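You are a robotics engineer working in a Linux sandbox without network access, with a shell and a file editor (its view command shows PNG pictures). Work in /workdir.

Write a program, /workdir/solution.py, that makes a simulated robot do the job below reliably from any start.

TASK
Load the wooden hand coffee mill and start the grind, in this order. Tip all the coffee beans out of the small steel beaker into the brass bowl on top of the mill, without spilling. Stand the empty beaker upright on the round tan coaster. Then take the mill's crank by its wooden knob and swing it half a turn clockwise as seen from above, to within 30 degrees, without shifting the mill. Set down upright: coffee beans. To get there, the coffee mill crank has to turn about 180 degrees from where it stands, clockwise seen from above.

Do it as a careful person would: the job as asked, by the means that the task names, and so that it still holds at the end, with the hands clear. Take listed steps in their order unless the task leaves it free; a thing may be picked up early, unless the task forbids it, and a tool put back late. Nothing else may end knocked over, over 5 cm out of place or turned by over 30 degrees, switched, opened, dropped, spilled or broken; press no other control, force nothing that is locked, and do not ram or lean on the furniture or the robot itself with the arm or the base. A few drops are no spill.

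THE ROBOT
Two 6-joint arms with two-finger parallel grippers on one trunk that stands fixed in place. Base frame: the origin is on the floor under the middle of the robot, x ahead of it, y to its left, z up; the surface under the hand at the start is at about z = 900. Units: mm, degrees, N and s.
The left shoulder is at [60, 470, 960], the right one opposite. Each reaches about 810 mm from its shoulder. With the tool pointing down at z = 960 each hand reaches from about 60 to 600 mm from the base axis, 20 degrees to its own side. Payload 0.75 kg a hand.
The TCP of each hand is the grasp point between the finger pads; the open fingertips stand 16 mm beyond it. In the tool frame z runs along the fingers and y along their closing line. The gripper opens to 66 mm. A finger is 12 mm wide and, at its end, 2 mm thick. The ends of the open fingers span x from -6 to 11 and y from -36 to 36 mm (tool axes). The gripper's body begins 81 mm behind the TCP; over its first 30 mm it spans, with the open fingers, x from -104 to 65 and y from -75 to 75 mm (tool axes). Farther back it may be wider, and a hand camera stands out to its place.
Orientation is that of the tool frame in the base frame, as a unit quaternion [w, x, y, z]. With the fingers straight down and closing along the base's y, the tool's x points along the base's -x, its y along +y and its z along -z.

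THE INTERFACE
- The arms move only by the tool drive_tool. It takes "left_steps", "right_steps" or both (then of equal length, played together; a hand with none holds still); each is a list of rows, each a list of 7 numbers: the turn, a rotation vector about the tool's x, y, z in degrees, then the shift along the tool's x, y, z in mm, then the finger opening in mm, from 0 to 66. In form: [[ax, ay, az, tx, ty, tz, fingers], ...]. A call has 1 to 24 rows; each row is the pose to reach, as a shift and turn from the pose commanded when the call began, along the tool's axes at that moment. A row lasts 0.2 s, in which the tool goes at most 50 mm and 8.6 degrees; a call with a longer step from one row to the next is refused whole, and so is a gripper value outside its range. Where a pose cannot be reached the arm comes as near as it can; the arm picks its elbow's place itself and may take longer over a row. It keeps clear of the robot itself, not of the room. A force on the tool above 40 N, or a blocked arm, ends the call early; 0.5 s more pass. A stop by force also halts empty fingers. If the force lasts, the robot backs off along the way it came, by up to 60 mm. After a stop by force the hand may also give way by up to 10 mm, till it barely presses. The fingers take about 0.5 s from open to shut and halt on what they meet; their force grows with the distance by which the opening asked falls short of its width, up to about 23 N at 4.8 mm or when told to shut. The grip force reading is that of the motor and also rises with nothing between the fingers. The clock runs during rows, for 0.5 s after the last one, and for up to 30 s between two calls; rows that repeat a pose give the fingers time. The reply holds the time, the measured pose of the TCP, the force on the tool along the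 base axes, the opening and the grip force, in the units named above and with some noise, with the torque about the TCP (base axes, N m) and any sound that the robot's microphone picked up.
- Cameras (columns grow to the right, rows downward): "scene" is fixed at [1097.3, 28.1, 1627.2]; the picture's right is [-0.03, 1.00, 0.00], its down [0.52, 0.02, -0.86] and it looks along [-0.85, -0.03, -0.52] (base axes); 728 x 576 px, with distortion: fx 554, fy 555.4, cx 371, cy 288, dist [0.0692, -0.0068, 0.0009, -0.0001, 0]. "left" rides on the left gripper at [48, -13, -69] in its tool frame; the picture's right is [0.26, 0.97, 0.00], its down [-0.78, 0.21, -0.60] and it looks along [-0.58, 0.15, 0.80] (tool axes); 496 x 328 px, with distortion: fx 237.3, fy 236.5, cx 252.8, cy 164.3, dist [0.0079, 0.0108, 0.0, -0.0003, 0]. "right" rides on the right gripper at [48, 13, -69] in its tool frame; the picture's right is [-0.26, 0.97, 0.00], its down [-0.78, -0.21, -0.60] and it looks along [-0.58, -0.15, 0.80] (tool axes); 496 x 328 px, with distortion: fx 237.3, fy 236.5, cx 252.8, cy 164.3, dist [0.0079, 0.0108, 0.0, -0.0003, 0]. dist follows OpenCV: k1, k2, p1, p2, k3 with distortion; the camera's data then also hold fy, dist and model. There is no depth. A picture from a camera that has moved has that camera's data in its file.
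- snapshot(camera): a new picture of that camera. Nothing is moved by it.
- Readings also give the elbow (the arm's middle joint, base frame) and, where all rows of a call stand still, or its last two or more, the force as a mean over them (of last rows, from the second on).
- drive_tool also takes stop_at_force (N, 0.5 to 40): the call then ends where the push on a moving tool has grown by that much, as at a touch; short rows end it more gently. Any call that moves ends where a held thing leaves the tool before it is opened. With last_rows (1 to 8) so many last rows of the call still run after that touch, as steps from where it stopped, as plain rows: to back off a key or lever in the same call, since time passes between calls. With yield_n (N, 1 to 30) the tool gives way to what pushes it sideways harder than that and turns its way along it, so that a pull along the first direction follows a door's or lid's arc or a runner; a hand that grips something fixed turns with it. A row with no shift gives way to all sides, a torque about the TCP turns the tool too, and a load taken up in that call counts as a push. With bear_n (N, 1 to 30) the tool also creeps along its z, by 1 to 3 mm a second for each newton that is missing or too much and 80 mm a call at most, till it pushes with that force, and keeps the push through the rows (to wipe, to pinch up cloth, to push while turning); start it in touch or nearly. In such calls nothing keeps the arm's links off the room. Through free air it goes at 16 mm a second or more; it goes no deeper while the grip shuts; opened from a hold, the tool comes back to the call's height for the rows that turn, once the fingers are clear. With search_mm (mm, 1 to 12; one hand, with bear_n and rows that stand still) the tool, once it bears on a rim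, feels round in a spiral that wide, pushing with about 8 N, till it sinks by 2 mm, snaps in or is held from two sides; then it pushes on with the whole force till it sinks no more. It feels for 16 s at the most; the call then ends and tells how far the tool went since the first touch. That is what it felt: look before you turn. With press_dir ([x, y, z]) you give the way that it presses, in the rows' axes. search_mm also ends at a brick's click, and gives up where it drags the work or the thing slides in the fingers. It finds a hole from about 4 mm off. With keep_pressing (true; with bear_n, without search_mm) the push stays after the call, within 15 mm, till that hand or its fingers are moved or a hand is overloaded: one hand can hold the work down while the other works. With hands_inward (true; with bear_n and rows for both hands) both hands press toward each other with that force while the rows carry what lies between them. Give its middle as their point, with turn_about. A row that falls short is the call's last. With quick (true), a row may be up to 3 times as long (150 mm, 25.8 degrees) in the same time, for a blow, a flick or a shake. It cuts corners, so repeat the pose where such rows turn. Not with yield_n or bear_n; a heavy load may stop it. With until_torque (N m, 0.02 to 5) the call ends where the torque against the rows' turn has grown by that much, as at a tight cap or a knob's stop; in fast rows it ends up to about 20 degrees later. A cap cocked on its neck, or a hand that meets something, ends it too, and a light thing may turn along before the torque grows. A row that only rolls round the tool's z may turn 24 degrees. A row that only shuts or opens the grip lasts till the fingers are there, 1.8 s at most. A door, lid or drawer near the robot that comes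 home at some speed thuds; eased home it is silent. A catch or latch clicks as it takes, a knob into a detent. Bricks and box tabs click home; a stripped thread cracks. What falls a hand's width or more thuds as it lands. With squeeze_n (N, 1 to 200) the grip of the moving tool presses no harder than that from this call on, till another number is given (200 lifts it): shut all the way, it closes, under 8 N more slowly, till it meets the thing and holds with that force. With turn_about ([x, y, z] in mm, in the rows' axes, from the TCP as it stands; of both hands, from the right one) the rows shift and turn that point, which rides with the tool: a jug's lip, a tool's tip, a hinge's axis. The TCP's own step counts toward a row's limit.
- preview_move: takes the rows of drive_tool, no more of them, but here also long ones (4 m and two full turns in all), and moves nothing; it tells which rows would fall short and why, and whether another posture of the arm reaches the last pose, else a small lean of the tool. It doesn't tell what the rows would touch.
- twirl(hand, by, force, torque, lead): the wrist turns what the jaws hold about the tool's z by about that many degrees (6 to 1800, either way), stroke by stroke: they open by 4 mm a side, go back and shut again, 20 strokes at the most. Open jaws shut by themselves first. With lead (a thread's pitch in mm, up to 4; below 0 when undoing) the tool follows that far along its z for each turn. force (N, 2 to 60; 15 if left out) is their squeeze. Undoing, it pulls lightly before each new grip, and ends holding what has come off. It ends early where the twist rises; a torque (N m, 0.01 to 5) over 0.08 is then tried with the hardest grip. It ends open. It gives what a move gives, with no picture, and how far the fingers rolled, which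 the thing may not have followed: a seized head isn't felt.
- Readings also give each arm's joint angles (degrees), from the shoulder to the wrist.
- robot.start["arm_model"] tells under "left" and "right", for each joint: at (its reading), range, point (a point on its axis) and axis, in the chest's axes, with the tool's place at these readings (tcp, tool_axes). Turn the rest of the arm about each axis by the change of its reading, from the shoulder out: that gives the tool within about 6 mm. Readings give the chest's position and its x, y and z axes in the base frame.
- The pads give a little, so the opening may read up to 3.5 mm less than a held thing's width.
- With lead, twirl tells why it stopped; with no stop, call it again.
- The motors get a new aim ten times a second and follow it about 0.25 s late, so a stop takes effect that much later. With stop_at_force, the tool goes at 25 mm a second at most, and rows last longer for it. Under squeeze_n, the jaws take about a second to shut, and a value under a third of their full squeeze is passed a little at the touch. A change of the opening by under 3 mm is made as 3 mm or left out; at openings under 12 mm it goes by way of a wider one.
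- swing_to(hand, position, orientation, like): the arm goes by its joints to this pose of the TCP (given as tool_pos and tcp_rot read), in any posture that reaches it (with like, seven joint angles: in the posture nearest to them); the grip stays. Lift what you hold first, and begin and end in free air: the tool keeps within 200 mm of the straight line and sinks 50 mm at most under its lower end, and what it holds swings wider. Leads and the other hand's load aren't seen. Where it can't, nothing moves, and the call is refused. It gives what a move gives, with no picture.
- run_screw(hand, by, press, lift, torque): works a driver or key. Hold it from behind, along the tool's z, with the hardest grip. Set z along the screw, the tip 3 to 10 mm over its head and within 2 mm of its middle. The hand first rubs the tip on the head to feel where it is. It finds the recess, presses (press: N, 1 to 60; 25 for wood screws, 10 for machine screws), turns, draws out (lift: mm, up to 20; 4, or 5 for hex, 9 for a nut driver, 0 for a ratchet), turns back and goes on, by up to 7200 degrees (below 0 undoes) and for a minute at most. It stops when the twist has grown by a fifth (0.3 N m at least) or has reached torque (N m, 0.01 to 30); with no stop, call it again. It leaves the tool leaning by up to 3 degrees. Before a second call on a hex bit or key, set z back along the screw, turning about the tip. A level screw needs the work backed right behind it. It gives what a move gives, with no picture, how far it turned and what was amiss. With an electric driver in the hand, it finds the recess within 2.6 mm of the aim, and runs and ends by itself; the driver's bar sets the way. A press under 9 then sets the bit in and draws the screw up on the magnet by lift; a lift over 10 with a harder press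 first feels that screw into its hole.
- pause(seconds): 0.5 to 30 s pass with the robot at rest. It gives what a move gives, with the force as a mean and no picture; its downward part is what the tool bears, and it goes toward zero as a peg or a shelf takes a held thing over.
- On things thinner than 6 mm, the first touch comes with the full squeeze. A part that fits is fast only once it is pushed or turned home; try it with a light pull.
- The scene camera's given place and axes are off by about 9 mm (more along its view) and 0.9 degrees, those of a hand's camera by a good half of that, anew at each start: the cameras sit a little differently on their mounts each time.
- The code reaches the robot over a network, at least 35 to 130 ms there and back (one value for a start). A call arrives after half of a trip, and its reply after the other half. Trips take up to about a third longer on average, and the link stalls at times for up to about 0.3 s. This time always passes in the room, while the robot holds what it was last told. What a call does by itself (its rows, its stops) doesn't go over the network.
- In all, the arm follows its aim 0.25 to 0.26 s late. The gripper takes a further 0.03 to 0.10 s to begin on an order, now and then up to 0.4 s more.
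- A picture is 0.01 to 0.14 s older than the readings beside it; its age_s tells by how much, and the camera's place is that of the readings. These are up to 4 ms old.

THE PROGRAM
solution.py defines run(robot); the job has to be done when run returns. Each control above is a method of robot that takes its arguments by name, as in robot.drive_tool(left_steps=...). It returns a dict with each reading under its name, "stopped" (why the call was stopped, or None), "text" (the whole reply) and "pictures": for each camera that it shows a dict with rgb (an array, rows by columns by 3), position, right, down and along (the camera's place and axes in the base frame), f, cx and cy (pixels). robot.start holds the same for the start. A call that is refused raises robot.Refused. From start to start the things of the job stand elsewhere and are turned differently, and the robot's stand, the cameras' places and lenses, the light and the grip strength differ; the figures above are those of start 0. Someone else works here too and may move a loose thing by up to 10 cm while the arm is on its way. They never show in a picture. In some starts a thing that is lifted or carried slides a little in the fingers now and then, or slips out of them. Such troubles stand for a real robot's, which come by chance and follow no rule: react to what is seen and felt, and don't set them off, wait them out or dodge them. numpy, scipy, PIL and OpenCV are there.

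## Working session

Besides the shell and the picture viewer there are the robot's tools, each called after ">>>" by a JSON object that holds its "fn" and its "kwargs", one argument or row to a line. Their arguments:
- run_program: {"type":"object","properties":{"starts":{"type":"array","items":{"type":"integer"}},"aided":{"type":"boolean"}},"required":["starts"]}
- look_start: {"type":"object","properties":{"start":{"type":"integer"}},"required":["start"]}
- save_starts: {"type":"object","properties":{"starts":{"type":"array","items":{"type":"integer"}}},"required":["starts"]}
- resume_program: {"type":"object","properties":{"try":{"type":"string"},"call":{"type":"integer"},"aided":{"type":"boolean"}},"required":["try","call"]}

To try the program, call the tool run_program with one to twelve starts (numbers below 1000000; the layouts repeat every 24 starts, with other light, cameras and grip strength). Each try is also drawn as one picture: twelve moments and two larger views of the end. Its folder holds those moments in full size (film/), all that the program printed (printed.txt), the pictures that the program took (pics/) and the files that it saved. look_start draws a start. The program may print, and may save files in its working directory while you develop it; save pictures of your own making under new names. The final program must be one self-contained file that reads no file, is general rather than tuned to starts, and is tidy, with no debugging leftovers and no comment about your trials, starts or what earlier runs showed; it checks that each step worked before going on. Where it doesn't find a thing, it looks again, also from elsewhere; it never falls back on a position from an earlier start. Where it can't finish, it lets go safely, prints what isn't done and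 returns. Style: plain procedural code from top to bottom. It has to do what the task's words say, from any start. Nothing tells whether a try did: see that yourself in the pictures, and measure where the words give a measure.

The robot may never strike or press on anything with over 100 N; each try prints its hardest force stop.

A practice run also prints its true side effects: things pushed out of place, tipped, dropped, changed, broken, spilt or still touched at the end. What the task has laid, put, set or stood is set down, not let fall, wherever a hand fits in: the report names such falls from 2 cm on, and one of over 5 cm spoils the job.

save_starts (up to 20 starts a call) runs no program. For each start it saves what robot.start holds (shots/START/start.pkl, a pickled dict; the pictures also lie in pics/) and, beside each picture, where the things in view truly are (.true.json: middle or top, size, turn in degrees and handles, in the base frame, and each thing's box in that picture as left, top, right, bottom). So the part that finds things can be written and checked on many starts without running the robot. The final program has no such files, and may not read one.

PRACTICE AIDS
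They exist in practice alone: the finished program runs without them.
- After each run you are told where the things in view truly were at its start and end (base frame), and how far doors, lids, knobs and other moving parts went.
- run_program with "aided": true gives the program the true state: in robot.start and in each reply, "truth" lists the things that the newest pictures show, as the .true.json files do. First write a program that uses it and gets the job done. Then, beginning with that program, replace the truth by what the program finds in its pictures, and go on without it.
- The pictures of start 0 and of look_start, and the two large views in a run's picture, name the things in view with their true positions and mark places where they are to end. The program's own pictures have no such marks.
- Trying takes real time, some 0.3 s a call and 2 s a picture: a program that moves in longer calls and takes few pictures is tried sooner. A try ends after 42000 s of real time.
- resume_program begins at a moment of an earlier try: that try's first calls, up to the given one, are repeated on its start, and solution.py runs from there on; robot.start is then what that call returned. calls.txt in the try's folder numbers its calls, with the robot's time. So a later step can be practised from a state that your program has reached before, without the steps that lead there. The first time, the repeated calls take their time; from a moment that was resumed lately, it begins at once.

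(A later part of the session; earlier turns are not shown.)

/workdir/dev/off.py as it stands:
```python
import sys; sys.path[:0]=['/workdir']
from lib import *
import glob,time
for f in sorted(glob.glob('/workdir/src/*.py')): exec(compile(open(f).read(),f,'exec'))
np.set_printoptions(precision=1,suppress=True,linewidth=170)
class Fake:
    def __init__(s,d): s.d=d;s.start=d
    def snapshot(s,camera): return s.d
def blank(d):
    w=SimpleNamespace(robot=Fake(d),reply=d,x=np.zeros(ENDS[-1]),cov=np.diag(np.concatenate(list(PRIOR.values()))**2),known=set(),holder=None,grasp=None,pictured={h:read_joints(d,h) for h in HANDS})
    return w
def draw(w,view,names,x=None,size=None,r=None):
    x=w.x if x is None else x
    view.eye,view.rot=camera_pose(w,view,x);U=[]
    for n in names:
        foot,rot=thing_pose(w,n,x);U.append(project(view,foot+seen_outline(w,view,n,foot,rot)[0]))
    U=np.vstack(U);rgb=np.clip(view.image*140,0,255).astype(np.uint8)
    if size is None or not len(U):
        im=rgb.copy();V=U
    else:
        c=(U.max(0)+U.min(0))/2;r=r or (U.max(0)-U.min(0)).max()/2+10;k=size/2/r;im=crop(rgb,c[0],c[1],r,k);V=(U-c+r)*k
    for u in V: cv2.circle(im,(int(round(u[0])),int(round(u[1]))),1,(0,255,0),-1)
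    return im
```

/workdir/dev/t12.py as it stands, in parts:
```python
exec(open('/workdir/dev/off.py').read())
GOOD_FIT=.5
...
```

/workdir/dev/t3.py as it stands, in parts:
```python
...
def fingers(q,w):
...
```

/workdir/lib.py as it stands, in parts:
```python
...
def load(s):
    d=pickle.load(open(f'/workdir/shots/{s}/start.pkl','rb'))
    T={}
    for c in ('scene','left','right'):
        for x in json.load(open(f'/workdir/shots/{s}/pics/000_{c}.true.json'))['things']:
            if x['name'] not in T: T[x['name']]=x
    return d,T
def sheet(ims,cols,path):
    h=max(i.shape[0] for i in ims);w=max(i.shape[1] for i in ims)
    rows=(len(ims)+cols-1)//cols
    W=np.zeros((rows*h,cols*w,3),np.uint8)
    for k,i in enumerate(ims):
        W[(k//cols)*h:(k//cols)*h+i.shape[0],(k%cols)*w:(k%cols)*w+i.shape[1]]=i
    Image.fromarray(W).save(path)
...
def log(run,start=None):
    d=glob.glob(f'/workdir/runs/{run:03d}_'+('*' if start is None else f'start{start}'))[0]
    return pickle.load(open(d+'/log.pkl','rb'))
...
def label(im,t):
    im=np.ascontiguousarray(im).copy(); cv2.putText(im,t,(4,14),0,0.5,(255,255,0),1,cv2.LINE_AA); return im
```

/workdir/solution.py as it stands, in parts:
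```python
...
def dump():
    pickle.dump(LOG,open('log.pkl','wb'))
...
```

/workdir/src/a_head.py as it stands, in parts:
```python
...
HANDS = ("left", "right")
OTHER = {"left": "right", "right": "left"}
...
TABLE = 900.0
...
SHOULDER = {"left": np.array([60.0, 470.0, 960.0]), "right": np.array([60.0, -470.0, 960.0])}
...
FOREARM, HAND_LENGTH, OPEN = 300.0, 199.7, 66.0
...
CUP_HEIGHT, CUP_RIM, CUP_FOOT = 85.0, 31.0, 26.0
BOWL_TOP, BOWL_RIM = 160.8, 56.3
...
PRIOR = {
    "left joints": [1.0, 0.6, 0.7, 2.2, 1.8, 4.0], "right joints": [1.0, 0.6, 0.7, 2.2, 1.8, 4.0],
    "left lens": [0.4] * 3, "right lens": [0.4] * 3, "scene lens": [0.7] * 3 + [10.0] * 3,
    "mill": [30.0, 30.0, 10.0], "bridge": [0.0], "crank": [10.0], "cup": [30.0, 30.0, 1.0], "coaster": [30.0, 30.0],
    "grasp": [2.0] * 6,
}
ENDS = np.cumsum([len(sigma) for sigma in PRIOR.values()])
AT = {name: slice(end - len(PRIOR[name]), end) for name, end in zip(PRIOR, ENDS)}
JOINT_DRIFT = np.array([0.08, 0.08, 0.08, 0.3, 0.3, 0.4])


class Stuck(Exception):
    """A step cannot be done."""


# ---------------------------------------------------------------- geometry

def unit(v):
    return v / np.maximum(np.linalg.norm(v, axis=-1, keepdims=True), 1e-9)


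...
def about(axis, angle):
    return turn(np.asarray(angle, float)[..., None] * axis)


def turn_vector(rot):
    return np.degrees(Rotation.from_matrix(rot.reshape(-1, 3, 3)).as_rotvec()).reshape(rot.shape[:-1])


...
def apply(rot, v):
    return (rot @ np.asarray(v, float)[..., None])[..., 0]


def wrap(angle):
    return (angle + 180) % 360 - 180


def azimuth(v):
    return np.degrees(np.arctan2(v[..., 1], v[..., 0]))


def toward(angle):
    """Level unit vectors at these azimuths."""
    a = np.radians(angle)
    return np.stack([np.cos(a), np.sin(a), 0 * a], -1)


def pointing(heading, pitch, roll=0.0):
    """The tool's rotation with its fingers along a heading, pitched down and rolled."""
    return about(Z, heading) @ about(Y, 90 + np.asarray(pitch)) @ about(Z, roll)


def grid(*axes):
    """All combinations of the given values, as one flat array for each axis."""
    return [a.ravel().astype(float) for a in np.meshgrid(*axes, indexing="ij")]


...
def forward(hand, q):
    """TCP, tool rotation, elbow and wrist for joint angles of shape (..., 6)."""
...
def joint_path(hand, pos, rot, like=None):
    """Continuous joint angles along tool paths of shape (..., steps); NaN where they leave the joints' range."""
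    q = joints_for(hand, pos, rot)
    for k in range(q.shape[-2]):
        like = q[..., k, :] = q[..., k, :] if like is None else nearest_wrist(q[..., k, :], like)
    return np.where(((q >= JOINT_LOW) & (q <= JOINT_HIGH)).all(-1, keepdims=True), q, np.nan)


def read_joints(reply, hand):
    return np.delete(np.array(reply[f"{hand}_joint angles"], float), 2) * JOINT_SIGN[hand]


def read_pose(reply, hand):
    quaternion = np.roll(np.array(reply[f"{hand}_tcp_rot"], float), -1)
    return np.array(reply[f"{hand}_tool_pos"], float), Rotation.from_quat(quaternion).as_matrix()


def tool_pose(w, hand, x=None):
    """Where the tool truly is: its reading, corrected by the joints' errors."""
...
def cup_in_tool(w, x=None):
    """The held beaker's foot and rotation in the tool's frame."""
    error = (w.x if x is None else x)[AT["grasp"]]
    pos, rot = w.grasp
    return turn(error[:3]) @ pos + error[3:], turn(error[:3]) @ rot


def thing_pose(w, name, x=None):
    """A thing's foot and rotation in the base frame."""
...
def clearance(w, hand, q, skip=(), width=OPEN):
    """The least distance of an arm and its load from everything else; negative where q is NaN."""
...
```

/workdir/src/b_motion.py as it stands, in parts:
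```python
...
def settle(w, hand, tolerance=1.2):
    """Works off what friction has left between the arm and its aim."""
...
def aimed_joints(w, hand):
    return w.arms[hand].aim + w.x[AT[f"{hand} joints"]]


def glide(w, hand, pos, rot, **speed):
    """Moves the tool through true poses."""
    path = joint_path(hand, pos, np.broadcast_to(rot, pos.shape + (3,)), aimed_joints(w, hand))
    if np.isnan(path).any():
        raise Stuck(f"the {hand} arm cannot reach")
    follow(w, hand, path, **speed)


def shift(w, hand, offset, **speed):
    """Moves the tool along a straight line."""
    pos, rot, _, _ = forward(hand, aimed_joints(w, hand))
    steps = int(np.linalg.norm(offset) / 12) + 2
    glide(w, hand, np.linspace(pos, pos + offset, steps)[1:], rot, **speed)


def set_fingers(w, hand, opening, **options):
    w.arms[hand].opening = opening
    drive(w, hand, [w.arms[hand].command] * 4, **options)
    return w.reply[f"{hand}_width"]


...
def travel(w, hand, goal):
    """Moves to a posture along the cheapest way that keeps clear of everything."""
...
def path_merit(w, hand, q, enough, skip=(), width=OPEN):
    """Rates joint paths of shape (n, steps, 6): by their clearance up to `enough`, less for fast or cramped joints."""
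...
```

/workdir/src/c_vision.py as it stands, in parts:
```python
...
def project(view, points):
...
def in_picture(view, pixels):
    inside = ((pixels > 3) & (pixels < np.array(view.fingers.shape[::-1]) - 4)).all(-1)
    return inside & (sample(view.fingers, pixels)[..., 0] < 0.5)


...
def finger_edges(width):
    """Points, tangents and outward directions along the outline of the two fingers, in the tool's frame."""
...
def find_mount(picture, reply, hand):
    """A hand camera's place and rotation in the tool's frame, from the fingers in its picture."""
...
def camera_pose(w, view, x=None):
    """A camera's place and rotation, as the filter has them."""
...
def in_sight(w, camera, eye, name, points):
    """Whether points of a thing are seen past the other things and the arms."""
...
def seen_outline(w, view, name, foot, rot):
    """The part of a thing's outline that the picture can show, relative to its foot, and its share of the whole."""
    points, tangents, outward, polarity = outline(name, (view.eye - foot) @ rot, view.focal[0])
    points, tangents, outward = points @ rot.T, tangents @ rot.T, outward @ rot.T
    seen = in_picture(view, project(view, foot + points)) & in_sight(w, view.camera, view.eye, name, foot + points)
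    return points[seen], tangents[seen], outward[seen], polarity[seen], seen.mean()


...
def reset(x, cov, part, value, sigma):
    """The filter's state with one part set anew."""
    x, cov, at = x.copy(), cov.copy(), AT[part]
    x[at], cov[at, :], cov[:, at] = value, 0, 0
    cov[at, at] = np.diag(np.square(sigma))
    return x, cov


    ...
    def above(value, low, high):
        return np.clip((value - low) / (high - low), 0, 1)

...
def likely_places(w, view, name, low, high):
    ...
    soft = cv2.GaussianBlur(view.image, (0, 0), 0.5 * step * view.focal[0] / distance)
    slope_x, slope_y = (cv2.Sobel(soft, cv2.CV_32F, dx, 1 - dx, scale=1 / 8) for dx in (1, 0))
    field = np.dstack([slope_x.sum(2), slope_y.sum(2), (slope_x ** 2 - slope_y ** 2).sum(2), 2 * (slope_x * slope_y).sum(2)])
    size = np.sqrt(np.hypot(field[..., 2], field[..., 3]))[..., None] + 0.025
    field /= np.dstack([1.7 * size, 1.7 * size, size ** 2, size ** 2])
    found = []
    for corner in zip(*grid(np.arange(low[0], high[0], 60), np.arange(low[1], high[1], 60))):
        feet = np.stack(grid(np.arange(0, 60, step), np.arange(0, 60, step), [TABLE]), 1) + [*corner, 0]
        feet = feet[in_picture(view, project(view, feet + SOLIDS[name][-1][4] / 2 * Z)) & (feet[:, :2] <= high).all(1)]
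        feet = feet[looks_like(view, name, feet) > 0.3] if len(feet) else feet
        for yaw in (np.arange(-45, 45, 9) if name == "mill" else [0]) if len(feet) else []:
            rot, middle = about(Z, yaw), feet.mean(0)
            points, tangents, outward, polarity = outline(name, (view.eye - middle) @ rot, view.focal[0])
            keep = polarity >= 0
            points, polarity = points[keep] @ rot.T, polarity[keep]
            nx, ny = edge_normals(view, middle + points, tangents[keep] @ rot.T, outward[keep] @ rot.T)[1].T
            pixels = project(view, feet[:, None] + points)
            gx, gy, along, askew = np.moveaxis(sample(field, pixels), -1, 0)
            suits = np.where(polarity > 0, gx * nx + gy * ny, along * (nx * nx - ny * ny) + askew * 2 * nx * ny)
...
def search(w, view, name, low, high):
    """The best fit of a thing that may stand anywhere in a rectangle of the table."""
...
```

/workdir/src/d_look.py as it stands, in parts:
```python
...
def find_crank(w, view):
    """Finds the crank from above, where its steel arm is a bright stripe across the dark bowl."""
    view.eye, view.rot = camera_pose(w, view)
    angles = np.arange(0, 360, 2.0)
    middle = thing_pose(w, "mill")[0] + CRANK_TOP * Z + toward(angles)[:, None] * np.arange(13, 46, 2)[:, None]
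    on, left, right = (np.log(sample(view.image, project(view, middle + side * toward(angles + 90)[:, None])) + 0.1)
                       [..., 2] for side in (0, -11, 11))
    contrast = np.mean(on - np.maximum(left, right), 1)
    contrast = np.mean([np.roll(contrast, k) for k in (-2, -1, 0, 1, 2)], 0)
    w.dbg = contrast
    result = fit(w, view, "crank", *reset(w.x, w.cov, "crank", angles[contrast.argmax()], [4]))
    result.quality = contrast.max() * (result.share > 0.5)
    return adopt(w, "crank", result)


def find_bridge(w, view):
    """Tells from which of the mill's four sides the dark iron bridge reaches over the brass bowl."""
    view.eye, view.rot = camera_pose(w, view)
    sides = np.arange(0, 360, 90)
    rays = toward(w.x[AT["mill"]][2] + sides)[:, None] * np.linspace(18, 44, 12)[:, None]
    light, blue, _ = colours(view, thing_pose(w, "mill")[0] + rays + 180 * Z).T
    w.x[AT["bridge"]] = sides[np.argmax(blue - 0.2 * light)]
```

```bash
cd /workdir && python - <<'E'
p='src/a_head.py';s=open(p).read()
s=s.replace('''JOINT_DRIFT = np.array([0.08, 0.08, 0.08, 0.3, 0.3, 0.4])
''','''JOINT_DRIFT = np.array([0.08, 0.08, 0.08, 0.3, 0.3, 0.4])
GOOD_FIT = 0.48
WORK_AREA = np.array([220.0, -540.0]), np.array([660.0, 440.0])
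MIDDLE = {"mill": 130.0, "cup": 55.0, "coaster": 0.0}

# The pour: by the beaker's tilt, how far its lip is from the mill's axis and how high over the bowl's rim.
POUR_TILT = [0, 30, 50, 65, 80, 95, 130]
POUR_RADIUS = [110, 85, 55, 38, 33, 32, 35]
POUR_HEIGHT = [50, 42, 34, 25, 15, 10, 9]
GRIP_HEIGHT = 47.0
''')
open(p,'w').write(s)
p='src/d_look.py';s=open(p).read()
s=s.replace("    w.dbg = contrast\n","")
s+='''

def observe(w, view, name):
    """Measures a thing that stands on the table; if it is not where it was, searches around that place."""
    place = thing_pose(w, name)[0][:2]
    result = fit(w, view, name, w.x, w.cov)
    if result.quality < GOOD_FIT or result.surprise > 25:
        result = search(w, view, name, place - 130, place + 130)
    found = adopt(w, name, result)
    if found and name == "mill" and np.linalg.norm(w.x[AT["mill"]][:2] - place) > 25:
        w.known.discard("crank")
    return found


def refine(w, view, name):
    """Measures a thing if it happens to be well in view and where it was."""
    result = fit(w, view, name, w.x, w.cov)
    return result.share > 0.4 and result.surprise < 25 and adopt(w, name, result)


def look(w, hand, target, elevation, distance, heading=None, room=45):
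    """Takes a picture of a point from about this elevation, distance and heading, with a free line of sight."""
    mount, now = w.mounts[hand], aimed_joints(w, hand)
    ray = unit(np.array([0, -0.22, 1])) @ mount.rot
    align = about(unit(np.cross(ray, Z)), np.degrees(np.arccos(ray[2])))
    aside, steeper, roll, farther = grid(np.arange(-75, 76, 15), [-16, -8, 0, 8], np.arange(0, 360, 30), [0, 45, 90])
    wanted = azimuth(target - SHOULDER[hand]) if heading is None else heading
    frame = pointing(wanted + aside, elevation + steeper, roll)
    eyes, rot = target - (distance + farther)[:, None] * frame[..., 2], frame @ align
    q = joint_path(hand, (eyes - rot @ mount.eye)[:, None], rot[:, None])
    merit = (path_merit(w, hand, q, room) - 0.5 * np.abs(steeper) - 0.06 * farther
             - (0.02 if heading is None else 0.2) * np.abs(aside) - 0.02 * np.abs(np.nan_to_num(q[:, 0]) - now).sum(1))
    around = target + 40 * np.vstack([0 * Z, toward(np.arange(0, 360, 60))])
    best = np.argsort(-merit)[:150]
    hidden = [1 - in_sight(w, hand, eyes[k], "mill" if target[2] > TABLE + 100 else "cup", around).mean() for k in best]
    goal = q[best[np.argmax(merit[best] - 60 * np.array(hidden))], 0]
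    if clearance(w, hand, goal) < 15:
        raise Stuck(f"the {hand} hand finds no place to look from")
    travel(w, hand, goal)
    return snapshot(w, hand)


def middle_of(w, name):
    return thing_pose(w, name)[0] + MIDDLE[name] * Z


def find(w, name):
    """Searches the whole table for a thing: with the scene camera, then with the hands' cameras from above."""
    w.known.discard(name)
    if adopt(w, name, search(w, snapshot(w, "scene"), name, *WORK_AREA)):
        return
    spots = [("left", 400, 180), ("left", 430, 0), ("right", 400, -280), ("right", 430, -50), ("left", 480, 330)]
    for elevation in (70, 50):
        for hand, x, y in spots if name != "cup" else spots[2:] + spots[:2]:
            spot = np.array([x, y, TABLE])
            if hand != w.holder:
                view = look(w, hand, spot, elevation, 380)
                if adopt(w, name, search(w, view, name, spot[:2] - 190, spot[:2] + 190)):
                    return
                rest(w, hand)
    raise Stuck(f"the {name} is nowhere to be seen")


def inspect(w, hand, name, elevation, distance):
    """Looks at a thing from near by until it is seen where it is expected; gives that picture."""
    for attempt in range(6):
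        target = middle_of(w, name)
        heading = azimuth(target - SHOULDER[hand]) + (-40, 40)[attempt % 2] if attempt > 1 else None
        view = look(w, hand, target, elevation, distance + 15 * attempt, heading)
        if observe(w, view, name):
            if np.linalg.norm(middle_of(w, name) - target) < 50:
                return view
        elif attempt % 2:
            find(w, name)
    raise Stuck(f"the {name} cannot be made out")


def inspect_mill(w, hand):
    """Measures the mill, its crank and its bridge from above."""
    for elevation in (72, 80, 64):
        view = inspect(w, hand, "mill", elevation, 260)
        if find_crank(w, view):
            find_bridge(w, view)
            return view
    raise Stuck("the crank cannot be made out")


def rest(w, hand):
    travel(w, hand, w.arms[hand].home)
'''
open(p,'w').write(s)
E
cat > src/e_job.py <<'E'

# ---------------------------------------------------------------- the beaker

def approach(pos, rot, back, up=0.0):
    """Tool poses (..., steps) that come along the fingers' line to `pos`, and then rise."""
    pos = pos[..., None, :] - np.linspace(back, 0, 6)[:, None] * rot[..., None, :, 2]
    if up:
        pos = np.concatenate([pos, pos[..., -1:, :] + np.linspace(0, up, 4)[1:, None] * Z], -2)
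    return pos, np.broadcast_to(rot[..., None, :, :], pos.shape + (3,))


def plan_grip(w, hand, foot):
    """The best way to take the beaker by its sides at this place: its merit, joint path and tool rotation."""
    heading, pitch = grid(azimuth(foot - SHOULDER[hand]) + np.arange(-80, 81, 8), [23, 27, 33, 40])
    rot = pointing(heading, pitch)
    q = joint_path(hand, *approach(foot + GRIP_HEIGHT * Z, rot, 70, 60))
    merit = path_merit(w, hand, q, 12) if False else (
        path_merit(w, hand, q, 40, ("cup", "table")) + np.minimum(clearance(w, hand, q, ("cup",)).min(-1) - 12, 0)
        - 0.8 * (pitch - 23) - 0.05 * np.abs(np.nan_to_num(q[:, :, 3])).max(1))
    best = merit.argmax()
    return merit[best], q[best], rot[best]


def cup_width():
    return 2 * (CUP_FOOT + (CUP_RIM - CUP_FOOT) * GRIP_HEIGHT / CUP_HEIGHT)


def holds_cup(w, hand):
    return abs(w.reply[f"{hand}_width"] - cup_width()) < 7


def pick_cup(w, hand):
    """Takes the beaker by its sides and lifts it."""
    for _ in range(6):
        view = inspect(w, hand, "cup", 55, 240)
        refine(w, view, "mill")
        foot = thing_pose(w, "cup")[0]
        merit, path, rot = plan_grip(w, hand, foot)
        if merit < -20:
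            raise Stuck("the beaker is out of reach")
        travel(w, hand, path[0])
        if not observe(w, snapshot(w, hand), "cup") or np.linalg.norm(thing_pose(w, "cup")[0] - foot) > 15:
            continue
        line = approach(middle_of(w, "cup") + (GRIP_HEIGHT - MIDDLE["cup"]) * Z, rot, 70)[0]
        glide(w, hand, line[:3], rot, mm=10)
        settle(w, hand)
        if not refine(w, snapshot(w, hand), "cup"):
            shift(w, hand, -40 * rot[:, 2])
            continue
        line = approach(middle_of(w, "cup") + (GRIP_HEIGHT - MIDDLE["cup"]) * Z, rot, 70)[0]
        glide(w, hand, line[3:], rot, mm=7)
        settle(w, hand)
        set_fingers(w, hand, 0)
        if holds_cup(w, hand):
            pos, held = tool_pose(w, hand)
            foot = (thing_pose(w, "cup")[0] - pos) @ held
            foot -= Y * (foot + GRIP_HEIGHT * held[2])[1]
            w.holder, w.grasp = hand, (foot, held.T)
            w.x, w.cov = reset(w.x, w.cov, "grasp", 0, PRIOR["grasp"])
            shift(w, hand, 25 * Z, mm=6)
            if holds_cup(w, hand):
                shift(w, hand, 35 * Z, mm=10)
                return
            w.holder = None
        set_fingers(w, hand, OPEN)
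        shift(w, hand, -70 * rot[:, 2], mm=10)
    raise Stuck("the beaker cannot be picked up")


def observe_held(w, view):
    """Measures how the beaker sits in the fingers; it may have slid."""
    if refine(w, view, "cup"):
        return True
    up = cup_in_tool(w)[1][:, 2]
    tries = [reset(w.x, w.cov, "grasp", w.x[AT["grasp"]] + np.r_[tip * Y, slide * up], [5.0] * 6)
             for tip, slide in zip(*grid([-15, 0, 15], [-14, -6, 2, 10]))]
    return adopt(w, "cup", max((fit(w, view, "cup", *state) for state in tries), key=lambda result: result.quality))


def pour_poses(w, side, swivel, lift, tilt):
    """Tool poses (..., tilts) that pour from one side of the bowl; `swivel` is the hand's angle round the beaker."""
    foot, lean = cup_in_tool(w)
    side, swivel, lift = (np.asarray(value, float)[..., None] for value in (side, swivel, lift))
    lip = (thing_pose(w, "mill")[0] + toward(side) * np.interp(tilt, POUR_TILT, POUR_RADIUS)[:, None]
           + (BOWL_TOP + lift + np.interp(tilt, POUR_TILT, POUR_HEIGHT))[..., None] * Z)
    cup = about(Z, side + 180) @ about(Y, tilt)
    rot = cup @ about(Z, -swivel - azimuth(lean[2])) @ lean.T
    return lip - apply(cup, [CUP_RIM, 0, CUP_HEIGHT]) - apply(rot, foot), rot


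def plan_pour(w, hand):
    """The side, swivel and extra height for a pour that keeps clear of the mill, its bridge and its crank."""
    side, swivel, lift = grid(azimuth(SHOULDER[hand] - thing_pose(w, "mill")[0]) + np.arange(-120, 121, 10),
                              np.arange(-110, 111, 10), [0, 6, 12])
    q = joint_path(hand, *pour_poses(w, side, swivel, lift, np.linspace(0, POUR_TILT[-1], 11)))
    in_the_way = w.x[AT["mill"]][2] + w.x[AT["bridge"]][0], w.x[AT["crank"]][0]
    free = np.min([np.abs(wrap(side - angle)) for angle in in_the_way], 0)
    merit = path_merit(w, hand, q, 30, width=cup_width()) - 1.2 * lift + 0.05 * free - 0.2 * np.maximum(65 - free, 0)
    best = merit.argmax()
    if clearance(w, hand, q[best], width=cup_width()).min() < 2:
        raise Stuck("there is no room to pour")
    return (side[best], swivel[best], lift[best]), q[best]


def pour(w, hand):
    """Tips the beans into the bowl while the other hand's camera watches."""
    way, path = plan_pour(w, hand)
    watcher = OTHER[hand]
    travel(w, hand, path[0])
    target = thing_pose(w, "mill")[0] + BOWL_TOP * Z + 45 * toward(way[0])
    view = look(w, watcher, target, 52, 240, way[0] + 180)
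    observe(w, view, "mill")
    observe_held(w, view)
    for first, last, degrees in ((0, 45, 4), (45, 70, 3), (70, 130, 1.2)):
        glide(w, hand, *pour_poses(w, *way, np.arange(first + 5, last + 1, 5.0)), degrees=degrees, mm=8)
        settle(w, hand)
        view = snapshot(w, watcher)
        refine(w, view, "mill")
        observe_held(w, view)
    glide(w, hand, *pour_poses(w, *way, np.arange(125, 44, -5.0)), degrees=4, mm=10)
    view = snapshot(w, watcher)
    refine(w, view, "mill")
    observe_held(w, view)
    glide(w, hand, *pour_poses(w, *way, np.arange(40, -1, -5.0)))


# ---------------------------------------------------------------- the job

def begin(robot):
    """The program's knowledge of the world, before it has seen anything."""
    start = robot.start
    w = SimpleNamespace(robot=robot, reply=start, x=np.zeros(ENDS[-1]), known=set(), holder=None, grasp=None,
                        cov=np.diag(np.concatenate(list(PRIOR.values())) ** 2), pictured={}, mounts={}, arms={})
    for hand in HANDS:
        q = w.pictured[hand] = read_joints(start, hand)
        w.mounts[hand] = find_mount(start["pictures"][hand], start, hand)
        w.arms[hand] = SimpleNamespace(command=None, aim=q, home=q, sense=np.zeros(6), trim=np.zeros(6), opening=OPEN)
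    return w


def run(robot):
    w = begin(robot)
    for name in ("mill", "cup"):
        find(w, name)
    inspect_mill(w, "left")
    pick_cup(w, "right")
    pour(w, "right")
E
cat > dev/z_log.py <<'E'

# ================= development logging =================
import pickle, time, traceback, sys
np.set_printoptions(precision=1, suppress=True, linewidth=200)
_LOG=[]; _TXT=open('log.txt','w'); _TRUTH={}; _N=[0]; _W=[None]
def note(*a):
    print(*a, file=_TXT, flush=True)
class _Robot:
    def __init__(s, r): s.r=r; s.start=r.start; s.Refused=r.Refused; s.n=0; s.take(r.start)
    def take(s, r):
        for t in r.get('truth') or []: _TRUTH[t['name']]=t
    def __getattr__(s, name):
        def call(**kw):
            s.n+=1
            try: r=getattr(s.r,name)(**kw)
            except s.Refused as e:
                note(s.n,name,'REFUSED',e); raise
            s.take(r)
            if name!='snapshot':
                h=kw.get('hand') or ('left' if 'left_steps' in kw else 'right')
                w=_W[0]; arm=w.arms[h]; p,R=read_pose(r,h); a,A,_,_=forward(h,arm.aim)
                stack=[f.name for f in traceback.extract_stack()[:-1] if f.name not in ('<module>','run','_run','call','drive','follow','wrapped')][-3:]
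                extra=[f'{k}={str(v)[:90]}' for k,v in r.items() if k not in ('text','pictures','truth','time_s') and not k.startswith(('left_','right_','chest')) and v]
                note(f"{s.n} t{r['time_s']:.1f} {'/'.join(stack)} {h[0]} n{len(kw.get(h+'_steps',[]))} pos{p} miss{p-a} rot{turn_vector(R@A.T)} q{read_joints(r,h).round(0).astype(int)} F{np.array(r[h+'_ft_force'])} w{r[h+'_width']} g{r[h+'_finger_force']}",*extra)
            _LOG.append((name,{k:v for k,v in kw.items()},{k:v for k,v in r.items() if k!='pictures'}))
            return r
        return call
_begin,_snapshot,_fit,_adopt,_run=begin,snapshot,fit,adopt,run
_LAST=[None]; _VIEWS=[]
def begin(robot):
    w=_W[0]=_begin(robot); note('mounts',{h:round(m.quality,2) for h,m in w.mounts.items()}); return w
def _state(w):
    return pickle.loads(pickle.dumps(SimpleNamespace(**{k:v for k,v in vars(w).items() if k not in('robot','reply')},reply={k:v for k,v in w.reply.items() if k!='pictures'})))
def snapshot(w,camera):
    v=_snapshot(w,camera); v.n=len(_VIEWS); v.drawn=[]; _LAST[0]=v
    stack=[f.name for f in traceback.extract_stack()[:-1] if f.name not in ('<module>','run','_run')][-3:]
    v.tag='/'.join(stack); v.state=_state(w); v.truth=dict(_TRUTH); _VIEWS.append(v); note(f'   picture {v.n} {camera} {v.tag}')
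    return v
def fit(w,view,name,x,cov):
    r=_fit(w,view,name,x,cov)
    if x is w.x and (r.quality<GOOD_FIT or r.surprise>25): note(f'      poor {name} q{r.quality:.2f} share{r.share:.2f} surprise{r.surprise:.0f}')
    return r
def adopt(w,name,result):
    before=thing_pose(w,name)[0]; ok=_adopt(w,name,result); v=_LAST[0]
    foot,rot=thing_pose(w,name); t=_TRUTH.get({'mill':'coffee mill','cup':'coffee bean cup','coaster':'coaster','crank':'coffee mill crank'}[name])
    err=''
    if t:
        if name=='crank': err=f"err {wrap(w.x[AT['crank']][0]-azimuth(np.array(t['handles'][0])-t['pivot'])):.1f}"
        else:
            e=foot+rot[:,2]*{'mill':92,'cup':42.5,'coaster':3.5}[name]-t['centre']; err=f'err {e}'
            if name=='cup': err+=f" tilt {np.degrees(np.arccos(rot[2,2].clip(-1,1))):.0f}/{t.get('tilt')}"
    note(f"      {'adopt' if ok else 'FAIL'} {name} q{result.quality:.2f} share{result.share:.2f} surprise{result.surprise:.0f} at {foot} moved {foot-before} {err}", w.x[AT['grasp']] if name=='cup' and w.holder else w.x[AT[name]][-1].round(1) if name in('mill','crank') else '')
    if ok:
        v.eye,v.rot=camera_pose(w,v); v.drawn.append(project(v,foot+seen_outline(w,v,name,foot,rot)[0]))
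    return ok
def run(robot):
    t0=time.process_time()
    try: _run(_Robot(robot))
    except Exception: note(traceback.format_exc()); print(traceback.format_exc()[-400:])
    finally:
        for v in _VIEWS: v.image=np.clip(v.image*140+.5,0,255).astype(np.uint8); v.fingers=v.fingers.astype(np.uint8)
        pickle.dump((_LOG,_VIEWS),open('log.pkl','wb'))
        w=_W[0]; note('joints',w.x[AT['left joints']],w.x[AT['right joints']],'cpu',round(time.process_time()-t0))
E
cat > build.sh <<'E'
#!/bin/bash
# ./build.sh            -> the plain program;  ./build.sh dev [extra.py] -> with logging
cd /workdir
if [ "$1" = dev ]; then cat src/*.py $2 dev/z_log.py > solution.py; else cat src/*.py > solution.py; fi
python -m py_compile solution.py && wc -l solution.py
E
chmod +x build.sh
cat > dev/show.py <<'E'
import sys,glob,pickle,numpy as np,cv2
sys.path[:0]=['/workdir']
from lib import sheet,label
def views(run,start):
    d=glob.glob(f'/workdir/runs/{int(run):03d}_start{start}')[0]
    return pickle.load(open(d+'/log.pkl','rb'))[1]
def image(v,k=1.0,dots=True):
    im=cv2.resize(v.image,None,fx=k,fy=k,interpolation=cv2.INTER_CUBIC) if v.camera!='scene' else cv2.resize(v.image,None,fx=k*.57,fy=k*.57,interpolation=cv2.INTER_AREA)
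    kk=im.shape[0]/v.image.shape[0]
    for U in v.drawn if dots else []:
        for u in (U+.5)*kk-.5:
            x,y=int(round(u[0])),int(round(u[1]))
            if 0<=y<im.shape[0] and 0<=x<im.shape[1]: im[y,x]=(0,255,0)
    return label(im,f'{v.n} {v.camera} {v.tag[-40:]}')
if __name__=='__main__':
    V=views(sys.argv[1],sys.argv[2]);ids=[int(a) for a in sys.argv[3:]] or range(len(V))
    k=1 if len(ids)>4 else 1.6
    sheet([image(V[i],k) for i in ids],3 if len(ids)>4 else 2,'/tmp/a.png')
E
./build.sh dev
```

```text
1164 solution.py
```

>>> {"fn": "run_program", "kwargs": {
  "starts": [0],
  "aided": true
}}

```text
start 0: the program ran to its end; ended at 74 s after 62 calls; force stops 0; side effects: none; picture: runs/008_start0/film.png
truly, at the start (base frame, mm): coffee bean cup middle [333.0, -164.0, 943.0], turned 158.0 degrees; coffee mill middle [470.0, -63.0, 992.0], turned 90.0 degrees; coaster middle [398.0, 158.0, 903.0], turned -1.0 degrees; coffee mill crank middle [505.0, -21.0, 1113.0], turned to 40.0 degrees (shut 0.0, open 360.0); egg cup middle [330.0, -613.0, 924.0], turned 90.0 degrees; water jug middle [581.0, -392.0, 975.0], turned -100.0 degrees; kitchen scale tare button middle [569.0, 345.0, 919.0], slid to -0.0 (shut 0.0, open 2.0); wooden spoon middle [560.0, -640.0, 908.0], turned -87.0 degrees; kitchen scale middle [655.0, 400.0, 909.0], turned -90.0 degrees
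truly, at the end (base frame, mm): coffee bean cup middle [333.0, -164.0, 943.0], turned 158.0 degrees; coffee mill middle [470.0, -63.0, 992.0], turned 90.0 degrees; coaster middle [398.0, 158.0, 903.0], turned -1.0 degrees; coffee mill crank middle [505.0, -21.0, 1113.0], turned to 40.0 degrees (shut 0.0, open 360.0); coffee grounds box middle [486.0, -63.0, 940.0], turned 90.0 degrees; water jug middle [581.0, -392.0, 975.0], turned -100.0 degrees; pasta dough middle [645.0, -180.0, 917.0], turned -90.0 degrees; dough plate middle [645.0, -180.0, 908.0], turned -90.0 degrees; egg cup middle [330.0, -613.0, 924.0], turned 90.0 degrees; orange half middle [675.0, 105.0, 931.0], turned -90.0 degrees; juice glass middle [725.0, -10.0, 943.0], turned -90.0 degrees; fruit board middle [675.0, 150.0, 907.0], turned -90.0 degrees; orange half middle [675.0, 195.0, 931.0], turned -90.0 degrees; cream jug middle [723.0, -371.0, 955.0], turned -70.0 degrees
truly, parts that move: coffee mill crank turns from 0 (shut) to 360 (open) degrees: 40 at the start, 40 to 40 on the way, 40 at the end; kitchen scale tare button slides from 0 (shut) to 2 (open) mm: -0 at the start, -0 to -0 on the way, -0 at the end
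Traceback (most recent call last):
  File "solution.py", line 1159, in run
    try: _run(_Robot(robot))
         ~~~~^^^^^^^^^^^^^^^
  File "solution.py", line 1100, in run
    pick_cup(w, "right")
    ~~~~~~~~^^^^^^^^^^^^
  File "solution.py", line 1021, in pick_cup
    raise Stuck("the beaker cannot be picked up")
<run_path>.Stuck: the beaker cannot be picked up
```

```bash
cd /workdir && head -45 runs/008_start0/log.txt | cut -c1-260; python dev/show.py 8 0 0 1 2 3 4 5
```

```text
mounts {'left': np.float64(1.0), 'right': np.float64(1.0)}
   picture 0 scene _run_module_as_main/_run_code/find
      adopt mill q0.67 share1.00 surprise1 at [472.  -62.5 900. ] moved [472.  -62.5   0. ] err [2.  0.5 0. ] 0.0
   picture 1 scene _run_module_as_main/_run_code/find
      adopt cup q0.92 share0.89 surprise0 at [ 336.3 -164.1  900. ] moved [ 336.3 -164.1    0. ] err [ 3.3 -0.1 -0.5] tilt 0/0 
3 t5.7 look/travel/swing l n0 pos[ 410.2   28.8 1229.6] miss[0.5 0.2 0.9] rot[-0.4  0.   0.1] q[ -48   16   49  -10   66 -145] F[-14.3  17.  -15.9] w65.9 g0.0
   picture 2 left inspect_mill/inspect/look
      adopt mill q0.66 share1.00 surprise1 at [469.2 -66.5 900. ] moved [-4.6 -3.2  0. ] err [-0.8 -3.5  0. ] 0.3
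      adopt crank q1.42 share0.85 surprise1 at [468.6 -65.7 900. ] moved [-0.6  0.9  0. ] err -0.6 49.6
5 t7.6 look/travel/swing r n0 pos[ 284.7 -231.7 1096.9] miss[1.2 0.2 1.1] rot[ 0.5 -0.4 -0.2] q[ 42 -13  98   8  84  -8] F[2.6 0.1 7.5] w65.9 g0.0
   picture 3 right pick_cup/inspect/look
      adopt cup q0.92 share1.00 surprise3 at [ 334.6 -165.4  900.2] moved [3.1 1.7 0.2] err [ 1.6 -1.4 -0.3] tilt 0/0 
      adopt mill q0.59 share0.96 surprise3 at [471.2 -65.8 900. ] moved [ 0.  -1.8  0. ] err [ 1.2 -2.8  0. ] 0.6
7 t10.1 pick_cup/travel/swing r n0 pos[ 250.4 -260.4 1020.7] miss[-1.3  2.1  1. ] rot[0.3 0.1 0.3] q[ 48 -47 158   4   4   0] F[7.  7.3 5.2] w65.9 g0.1
8 t11.4 pick_cup/travel/swing r n0 pos[ 293.9 -219.9  970.6] miss[-0.7  0.9  1. ] rot[ 0.1 -0.   0.3] q[ 47 -22 156   1 -20   2] F[-6.2 -9.6  1.4] w65.9 g0.0
   picture 4 right _run_module_as_main/_run_code/pick_cup
      poor cup q0.42 share0.72 surprise0
      adopt cup q0.80 share0.77 surprise2 at [ 345.3 -175.7  900.1] moved [10.2 -7.9  0. ] err [ 12.3 -11.7  -0.4] tilt 0/0 
10 t13.6 _run_code/pick_cup/glide r n6 pos[ 325.8 -212.6  958.8] miss[-0.1  0.7  0.4] rot[ 0.2 -0.   0.1] q[ 43 -13 152  -6 -24   6] F[-8.4 -8.6  3.2] w65.9 g0.0 right joints allow a turn about the tool's z of=[170.0, -180.0]
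   picture 5 right _run_module_as_main/_run_code/pick_cup
      poor cup q0.44 share0.76 surprise0
      FAIL cup q0.44 share0.76 surprise0 at [ 345.3 -175.7  900.1] moved [0. 0. 0.] err [ 12.3 -11.7  -0.4] tilt 0/0 
12 t15.1 pick_cup/shift/glide r n4 pos[ 301.  -239.4  972.7] miss[ 0.7  0.2 -1.6] rot[-0.2  0.3 -0.2] q[ 42 -24 157 -11 -18  11] F[12.2  7.2 -4.4] w65.9 g0.0 right joints allow a turn about the tool's z of=[160.0, -190.0]
13 t16.9 look/travel/swing r n0 pos[ 252.5 -276.2 1094.2] miss[ 0.3 -0.4 -1. ] rot[-0.1 -0.1  0.2] q[ 40 -54 146  20  24 -19] F[ 2.2  0.8 -9.8] w65.9 g0.0
14 t18.8 look/travel/swing r n0 pos[ 276.8 -225.6 1094.6] miss[ 0.5 -0.4  0.1] rot[-0.2 -0.1 -0.1] q[ 45 -13  99   5  84  14] F[ -7.2  -9.6 -10.1] w65.9 g0.0
   picture 6 right pick_cup/inspect/look
      poor cup q0.24 share1.00 surprise0
      adopt cup q0.91 share1.00 surprise1 at [ 336.1 -165.6  900. ] moved [-9.3 10.1 -0.1] err [ 3.1 -1.6 -0.5] tilt 0/0 
      adopt mill q0.59 share0.93 surprise3 at [470.8 -65.  900. ] moved [0.  0.2 0. ] err [ 0.8 -2.   0. ] 0.2
16 t21.5 pick_cup/travel/swing r n0 pos[ 252.1 -262.2 1020.4] miss[-1.3  1.3  1.3] rot[-0.2 -0.3  0.6] q[ 47 -47 158   2   4   1] F[7.  7.5 4.6] w65.9 g0.0
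17 t22.7 pick_cup/travel/swing r n0 pos[ 296.3 -221.5  970.3] miss[-0.7  0.9  1.4] rot[-0.1 -0.6  0.6] q[ 47 -22 156   2 -20   0] F[-6.5 -8.9  0.7] w65.9 g0.1
   picture 7 right _run_module_as_main/_run_code/pick_cup
      poor cup q0.36 share0.73 surprise0
      adopt cup q0.82 share0.76 surprise0 at [ 344.2 -174.9  900.2] moved [10.4 -8.8  0.3] err [ 11.2 -10.9  -0.3] tilt 0/0 
19 t24.8 _run_code/pick_cup/glide r n6 pos[ 326.6 -213.6  959.6] miss[ 0.4 -0.   0.8] rot[ 0.3 -0.1  0. ] q[ 42 -13 152  -7 -24   7] F[-8.  -8.7  2.2] w65.9 g0.0 right joints allow a turn about the tool's z of=[170.0, -180.0]
   picture 8 right _run_module_as_main/_run_code/pick_cup
      poor cup q0.46 share0.74 surprise1
      FAIL cup q0.46 share0.74 surprise1 at [ 344.2 -174.9  900.2] moved [0. 0. 0.] err [ 11.2 -10.9  -0.3] tilt 0/0 
21 t26.2 pick_cup/shift/glide r n4 pos[ 301.6 -239.2  973.7] miss[ 0.9  0.7 -1. ] rot[0.  0.1 0.2] q[ 41 -24 157 -12 -18  12] F[ 9.8  9.  -5.5] w65.9 g0.0 right joints allow a turn about the tool's z of=[160.0, -190.0]
22 t28.0 look/travel/swing r n0 pos[ 251.9 -275.6 1094.8] miss[-0.3  0.1 -0.9] rot[-0.1 -0.1  0.2] q[ 39 -54 146  20  24 -20] F[ 0.6  4.4 -9.5] w65.9 g0.2
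23 t29.9 look/travel/swing r n0 pos[ 275.9 -225.2 1094.7] miss[-0.1 -0.3 -0. ] rot[-0.  -0.2  0.2] q[ 45 -14  99   5  83  13] F[ -8.5  -9.7 -10.1] w65.9 g0.1
   picture 9 right pick_cup/inspect/look
      poor cup q0.22 share1.00 surprise0
      adopt cup q0.88 share1.00 surprise1 at [ 335.6 -165.1  900. ] moved [-8.6  9.8 -0.1] err [ 2.6 -1.1 -0.5] tilt 0/0 
      adopt mill q0.57 share0.95 surprise2 at [470.6 -64.9 900. ] moved [0.  0.2 0. ] err [ 0.6 -1.9  0. ] 0.1
```

View /tmp/a.png

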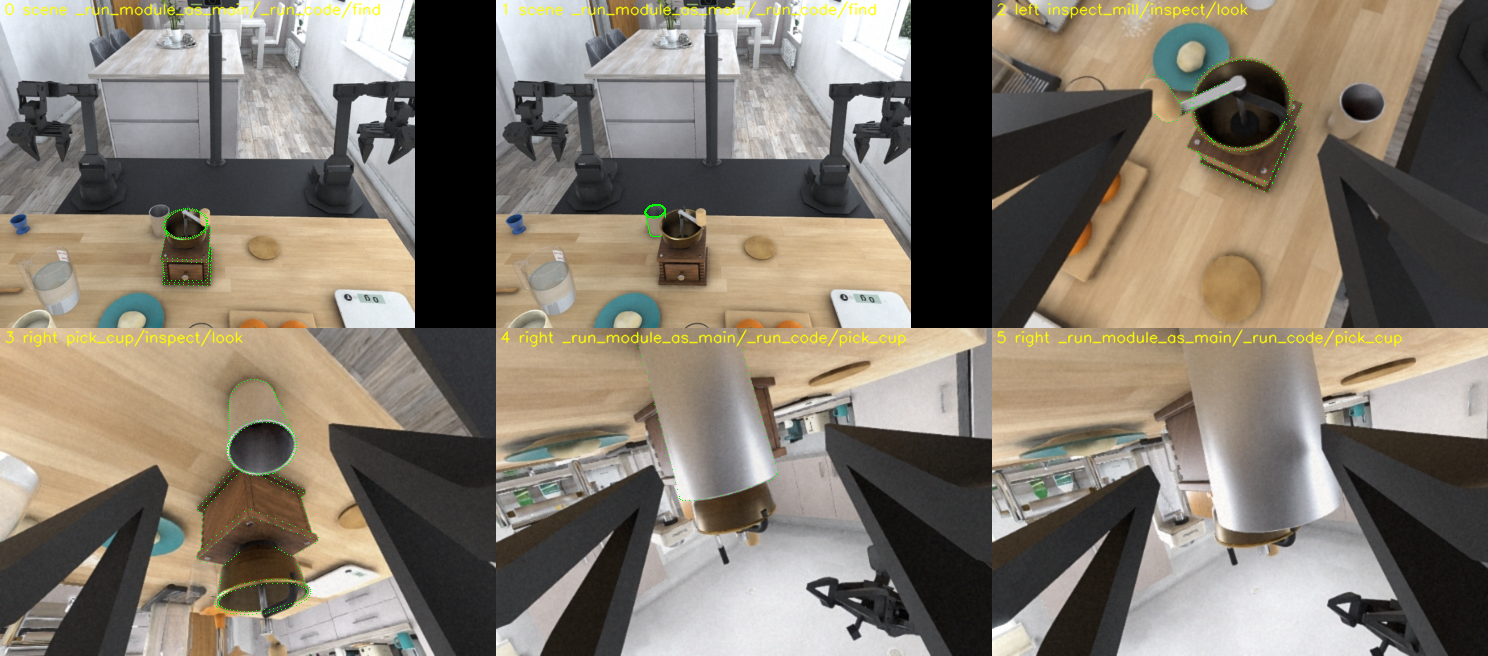

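```bash
cd /workdir && cat >> dev/off.py <<'E'
import pickle
def replay(run,start,n):
    """the world and view as they were when picture n was taken"""
    d=glob.glob(f'/workdir/runs/{int(run):03d}_start{start}')[0]
    V=pickle.load(open(d+'/log.pkl','rb'))[1];v=V[n];v.image=v.image.astype(np.float32)/140;v.fingers=v.fingers.astype(np.float32)
    return v.state,v
E
cat > dev/t13.py <<'E'
exec(open('/workdir/dev/off.py').read())
ims=[]
for n in (4,5):
    w,v=replay(8,0,n);print(w.x[AT['right joints']],np.sqrt(np.diag(w.cov))[AT['right joints']],w.mounts['right'].eye)
    pos,rot=tool_pose(w,'right');print('cup in tool',(thing_pose(w,'cup')[0]+47*Z-pos)@rot, pos, read_pose(w.reply,'right')[0])
    im=draw(w,v,['cup','mill'])
    p=project(v,pos+finger_edges(66)[0]@rot.T)
    for u in p: cv2.circle(im,(int(u[0]),int(u[1])),1,(255,0,0),-1)
    ims.append(cv2.resize(im,None,fx=1.6,fy=1.6))
    r=fit(w,v,'cup',*reset(w.x,w.cov,'cup',w.x[AT['cup']],[20,20,1]));print(r.quality)
    p=thing_pose(w,'cup')[0][:2];r=search(w,v,'cup',p-130,p+130);w.x=r.x
    pos,rot=tool_pose(w,'right');print(r.quality,'cup in tool',(thing_pose(w,'cup')[0]+47*Z-pos)@rot,w.x[AT['right joints']],pos)
    ims.append(cv2.resize(draw(w,v,['cup','mill']),None,fx=1.6,fy=1.6))
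sheet(ims,2,'/tmp/a.png')
E
python dev/t13.py
```

```text
[ 0.5 -0.1 -0.1 -2.2 -1.1 -1.4] [0.7 0.4 0.5 0.6 0.7 1.2] [ 44.8  15.7 -64.9]
cup in tool [ 1.  -1.6 70.3] [ 290.9 -214.6  975.4] [ 293.9 -219.9  970.6]
0.4194395664432969
0.798861494946929 cup in tool [  1.  -18.9  71.2] [ 1.1 -0.2 -0.  -2.3 -1.3 -0.2] [ 288.2 -212.2  975.9]
[ 1.1 -0.2 -0.  -2.3 -1.3 -0.2] [0.5 0.4 0.5 0.6 0.6 0.7] [ 44.8  15.7 -64.9]
cup in tool [ 0.6 -0.7 41.7] [ 319.2 -203.6  963.9] [ 325.8 -212.6  958.8]
0.4425829242508122Traceback (most recent call last):
  File "/workdir/dev/t13.py", line 11, in <module>
    p=thing_pose(w,'cup')[0][:2];r=search(w,v,'cup',p-130,p+130);w.x=r.x
                                   ~~~~~~^^^^^^^^^^^^^^^^^^^^^^^
  File "/workdir/src/c_vision.py", line 376, in search
    for x, y, yaw in likely_places(w, view, name, low, high):
                     ~~~~~~~~~~~~~^^^^^^^^^^^^^^^^^^^^^^^^^^
  File "/workdir/src/c_vision.py", line 361, in likely_places
    gx, gy, along, askew = np.moveaxis(sample(field, pixels), -1, 0)
                                       ~~~~~~^^^^^^^^^^^^^^^
  File "/workdir/src/c_vision.py", line 30, in sample
    values = cv2.remap(image, where, None, cv2.INTER_LINEAR, borderMode=cv2.BORDER_REPLICATE)
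cv2.error: OpenCV(4.12.0) /io/opencv/modules/imgproc/src/imgwarp.cpp:1703: error: (-215:Assertion failed) !_map1.empty() in function 'remap'
```

View /tmp/a.png

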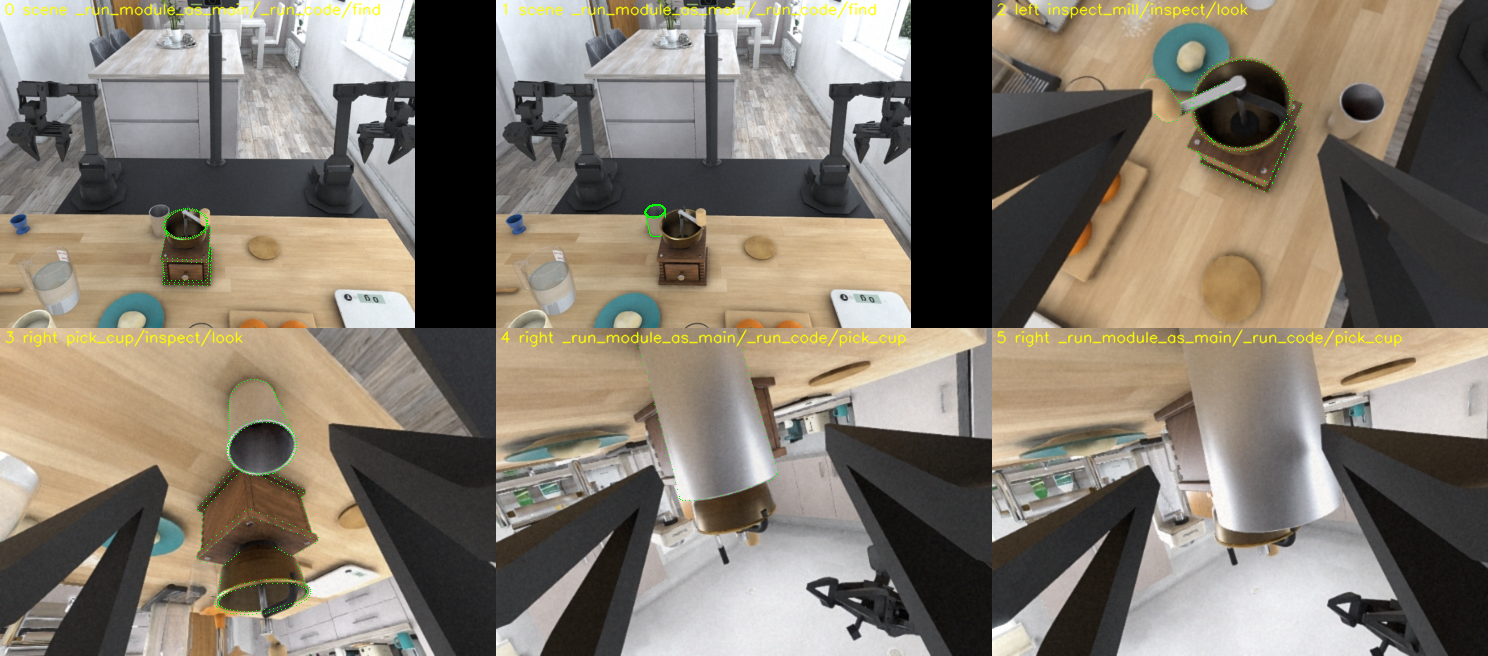

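```bash
cd /workdir && python - <<'E'
p='src/c_vision.py';s=open(p).read()
s=s.replace('''        feet = feet[in_picture(view, project(view, feet + SOLIDS[name][-1][4] / 2 * Z)) & (feet[:, :2] <= high).all(1)]
''','''        feet = feet[in_picture(view, project(view, feet + SOLIDS[name][-1][4] / 2 * Z)) & (feet[:, :2] <= high).all(1)
                    & (np.linalg.norm(feet + MIDDLE[name] * Z - view.eye, axis=1) > 80 + MIDDLE[name] / 4)]
''')
open(p,'w').write(s)
E
python dev/t13.py
```

```text
[ 0.5 -0.1 -0.1 -2.2 -1.1 -1.4] [0.7 0.4 0.5 0.6 0.7 1.2] [ 44.8  15.7 -64.9]
cup in tool [ 1.  -1.6 70.3] [ 290.9 -214.6  975.4] [ 293.9 -219.9  970.6]
0.4194395664432969
0.798861494946929 cup in tool [  1.  -18.9  71.2] [ 1.1 -0.2 -0.  -2.3 -1.3 -0.2] [ 288.2 -212.2  975.9]
[ 1.1 -0.2 -0.  -2.3 -1.3 -0.2] [0.5 0.4 0.5 0.6 0.6 0.7] [ 44.8  15.7 -64.9]
cup in tool [ 0.6 -0.7 41.7] [ 319.2 -203.6  963.9] [ 325.8 -212.6  958.8]
0.4425829242508122
0.8354377520178725 cup in tool [ 0.2 11.9 42.2] [ 1.  -0.1 -0.  -2.3 -1.3 -0.4] [ 319.6 -204.   963.7]
```

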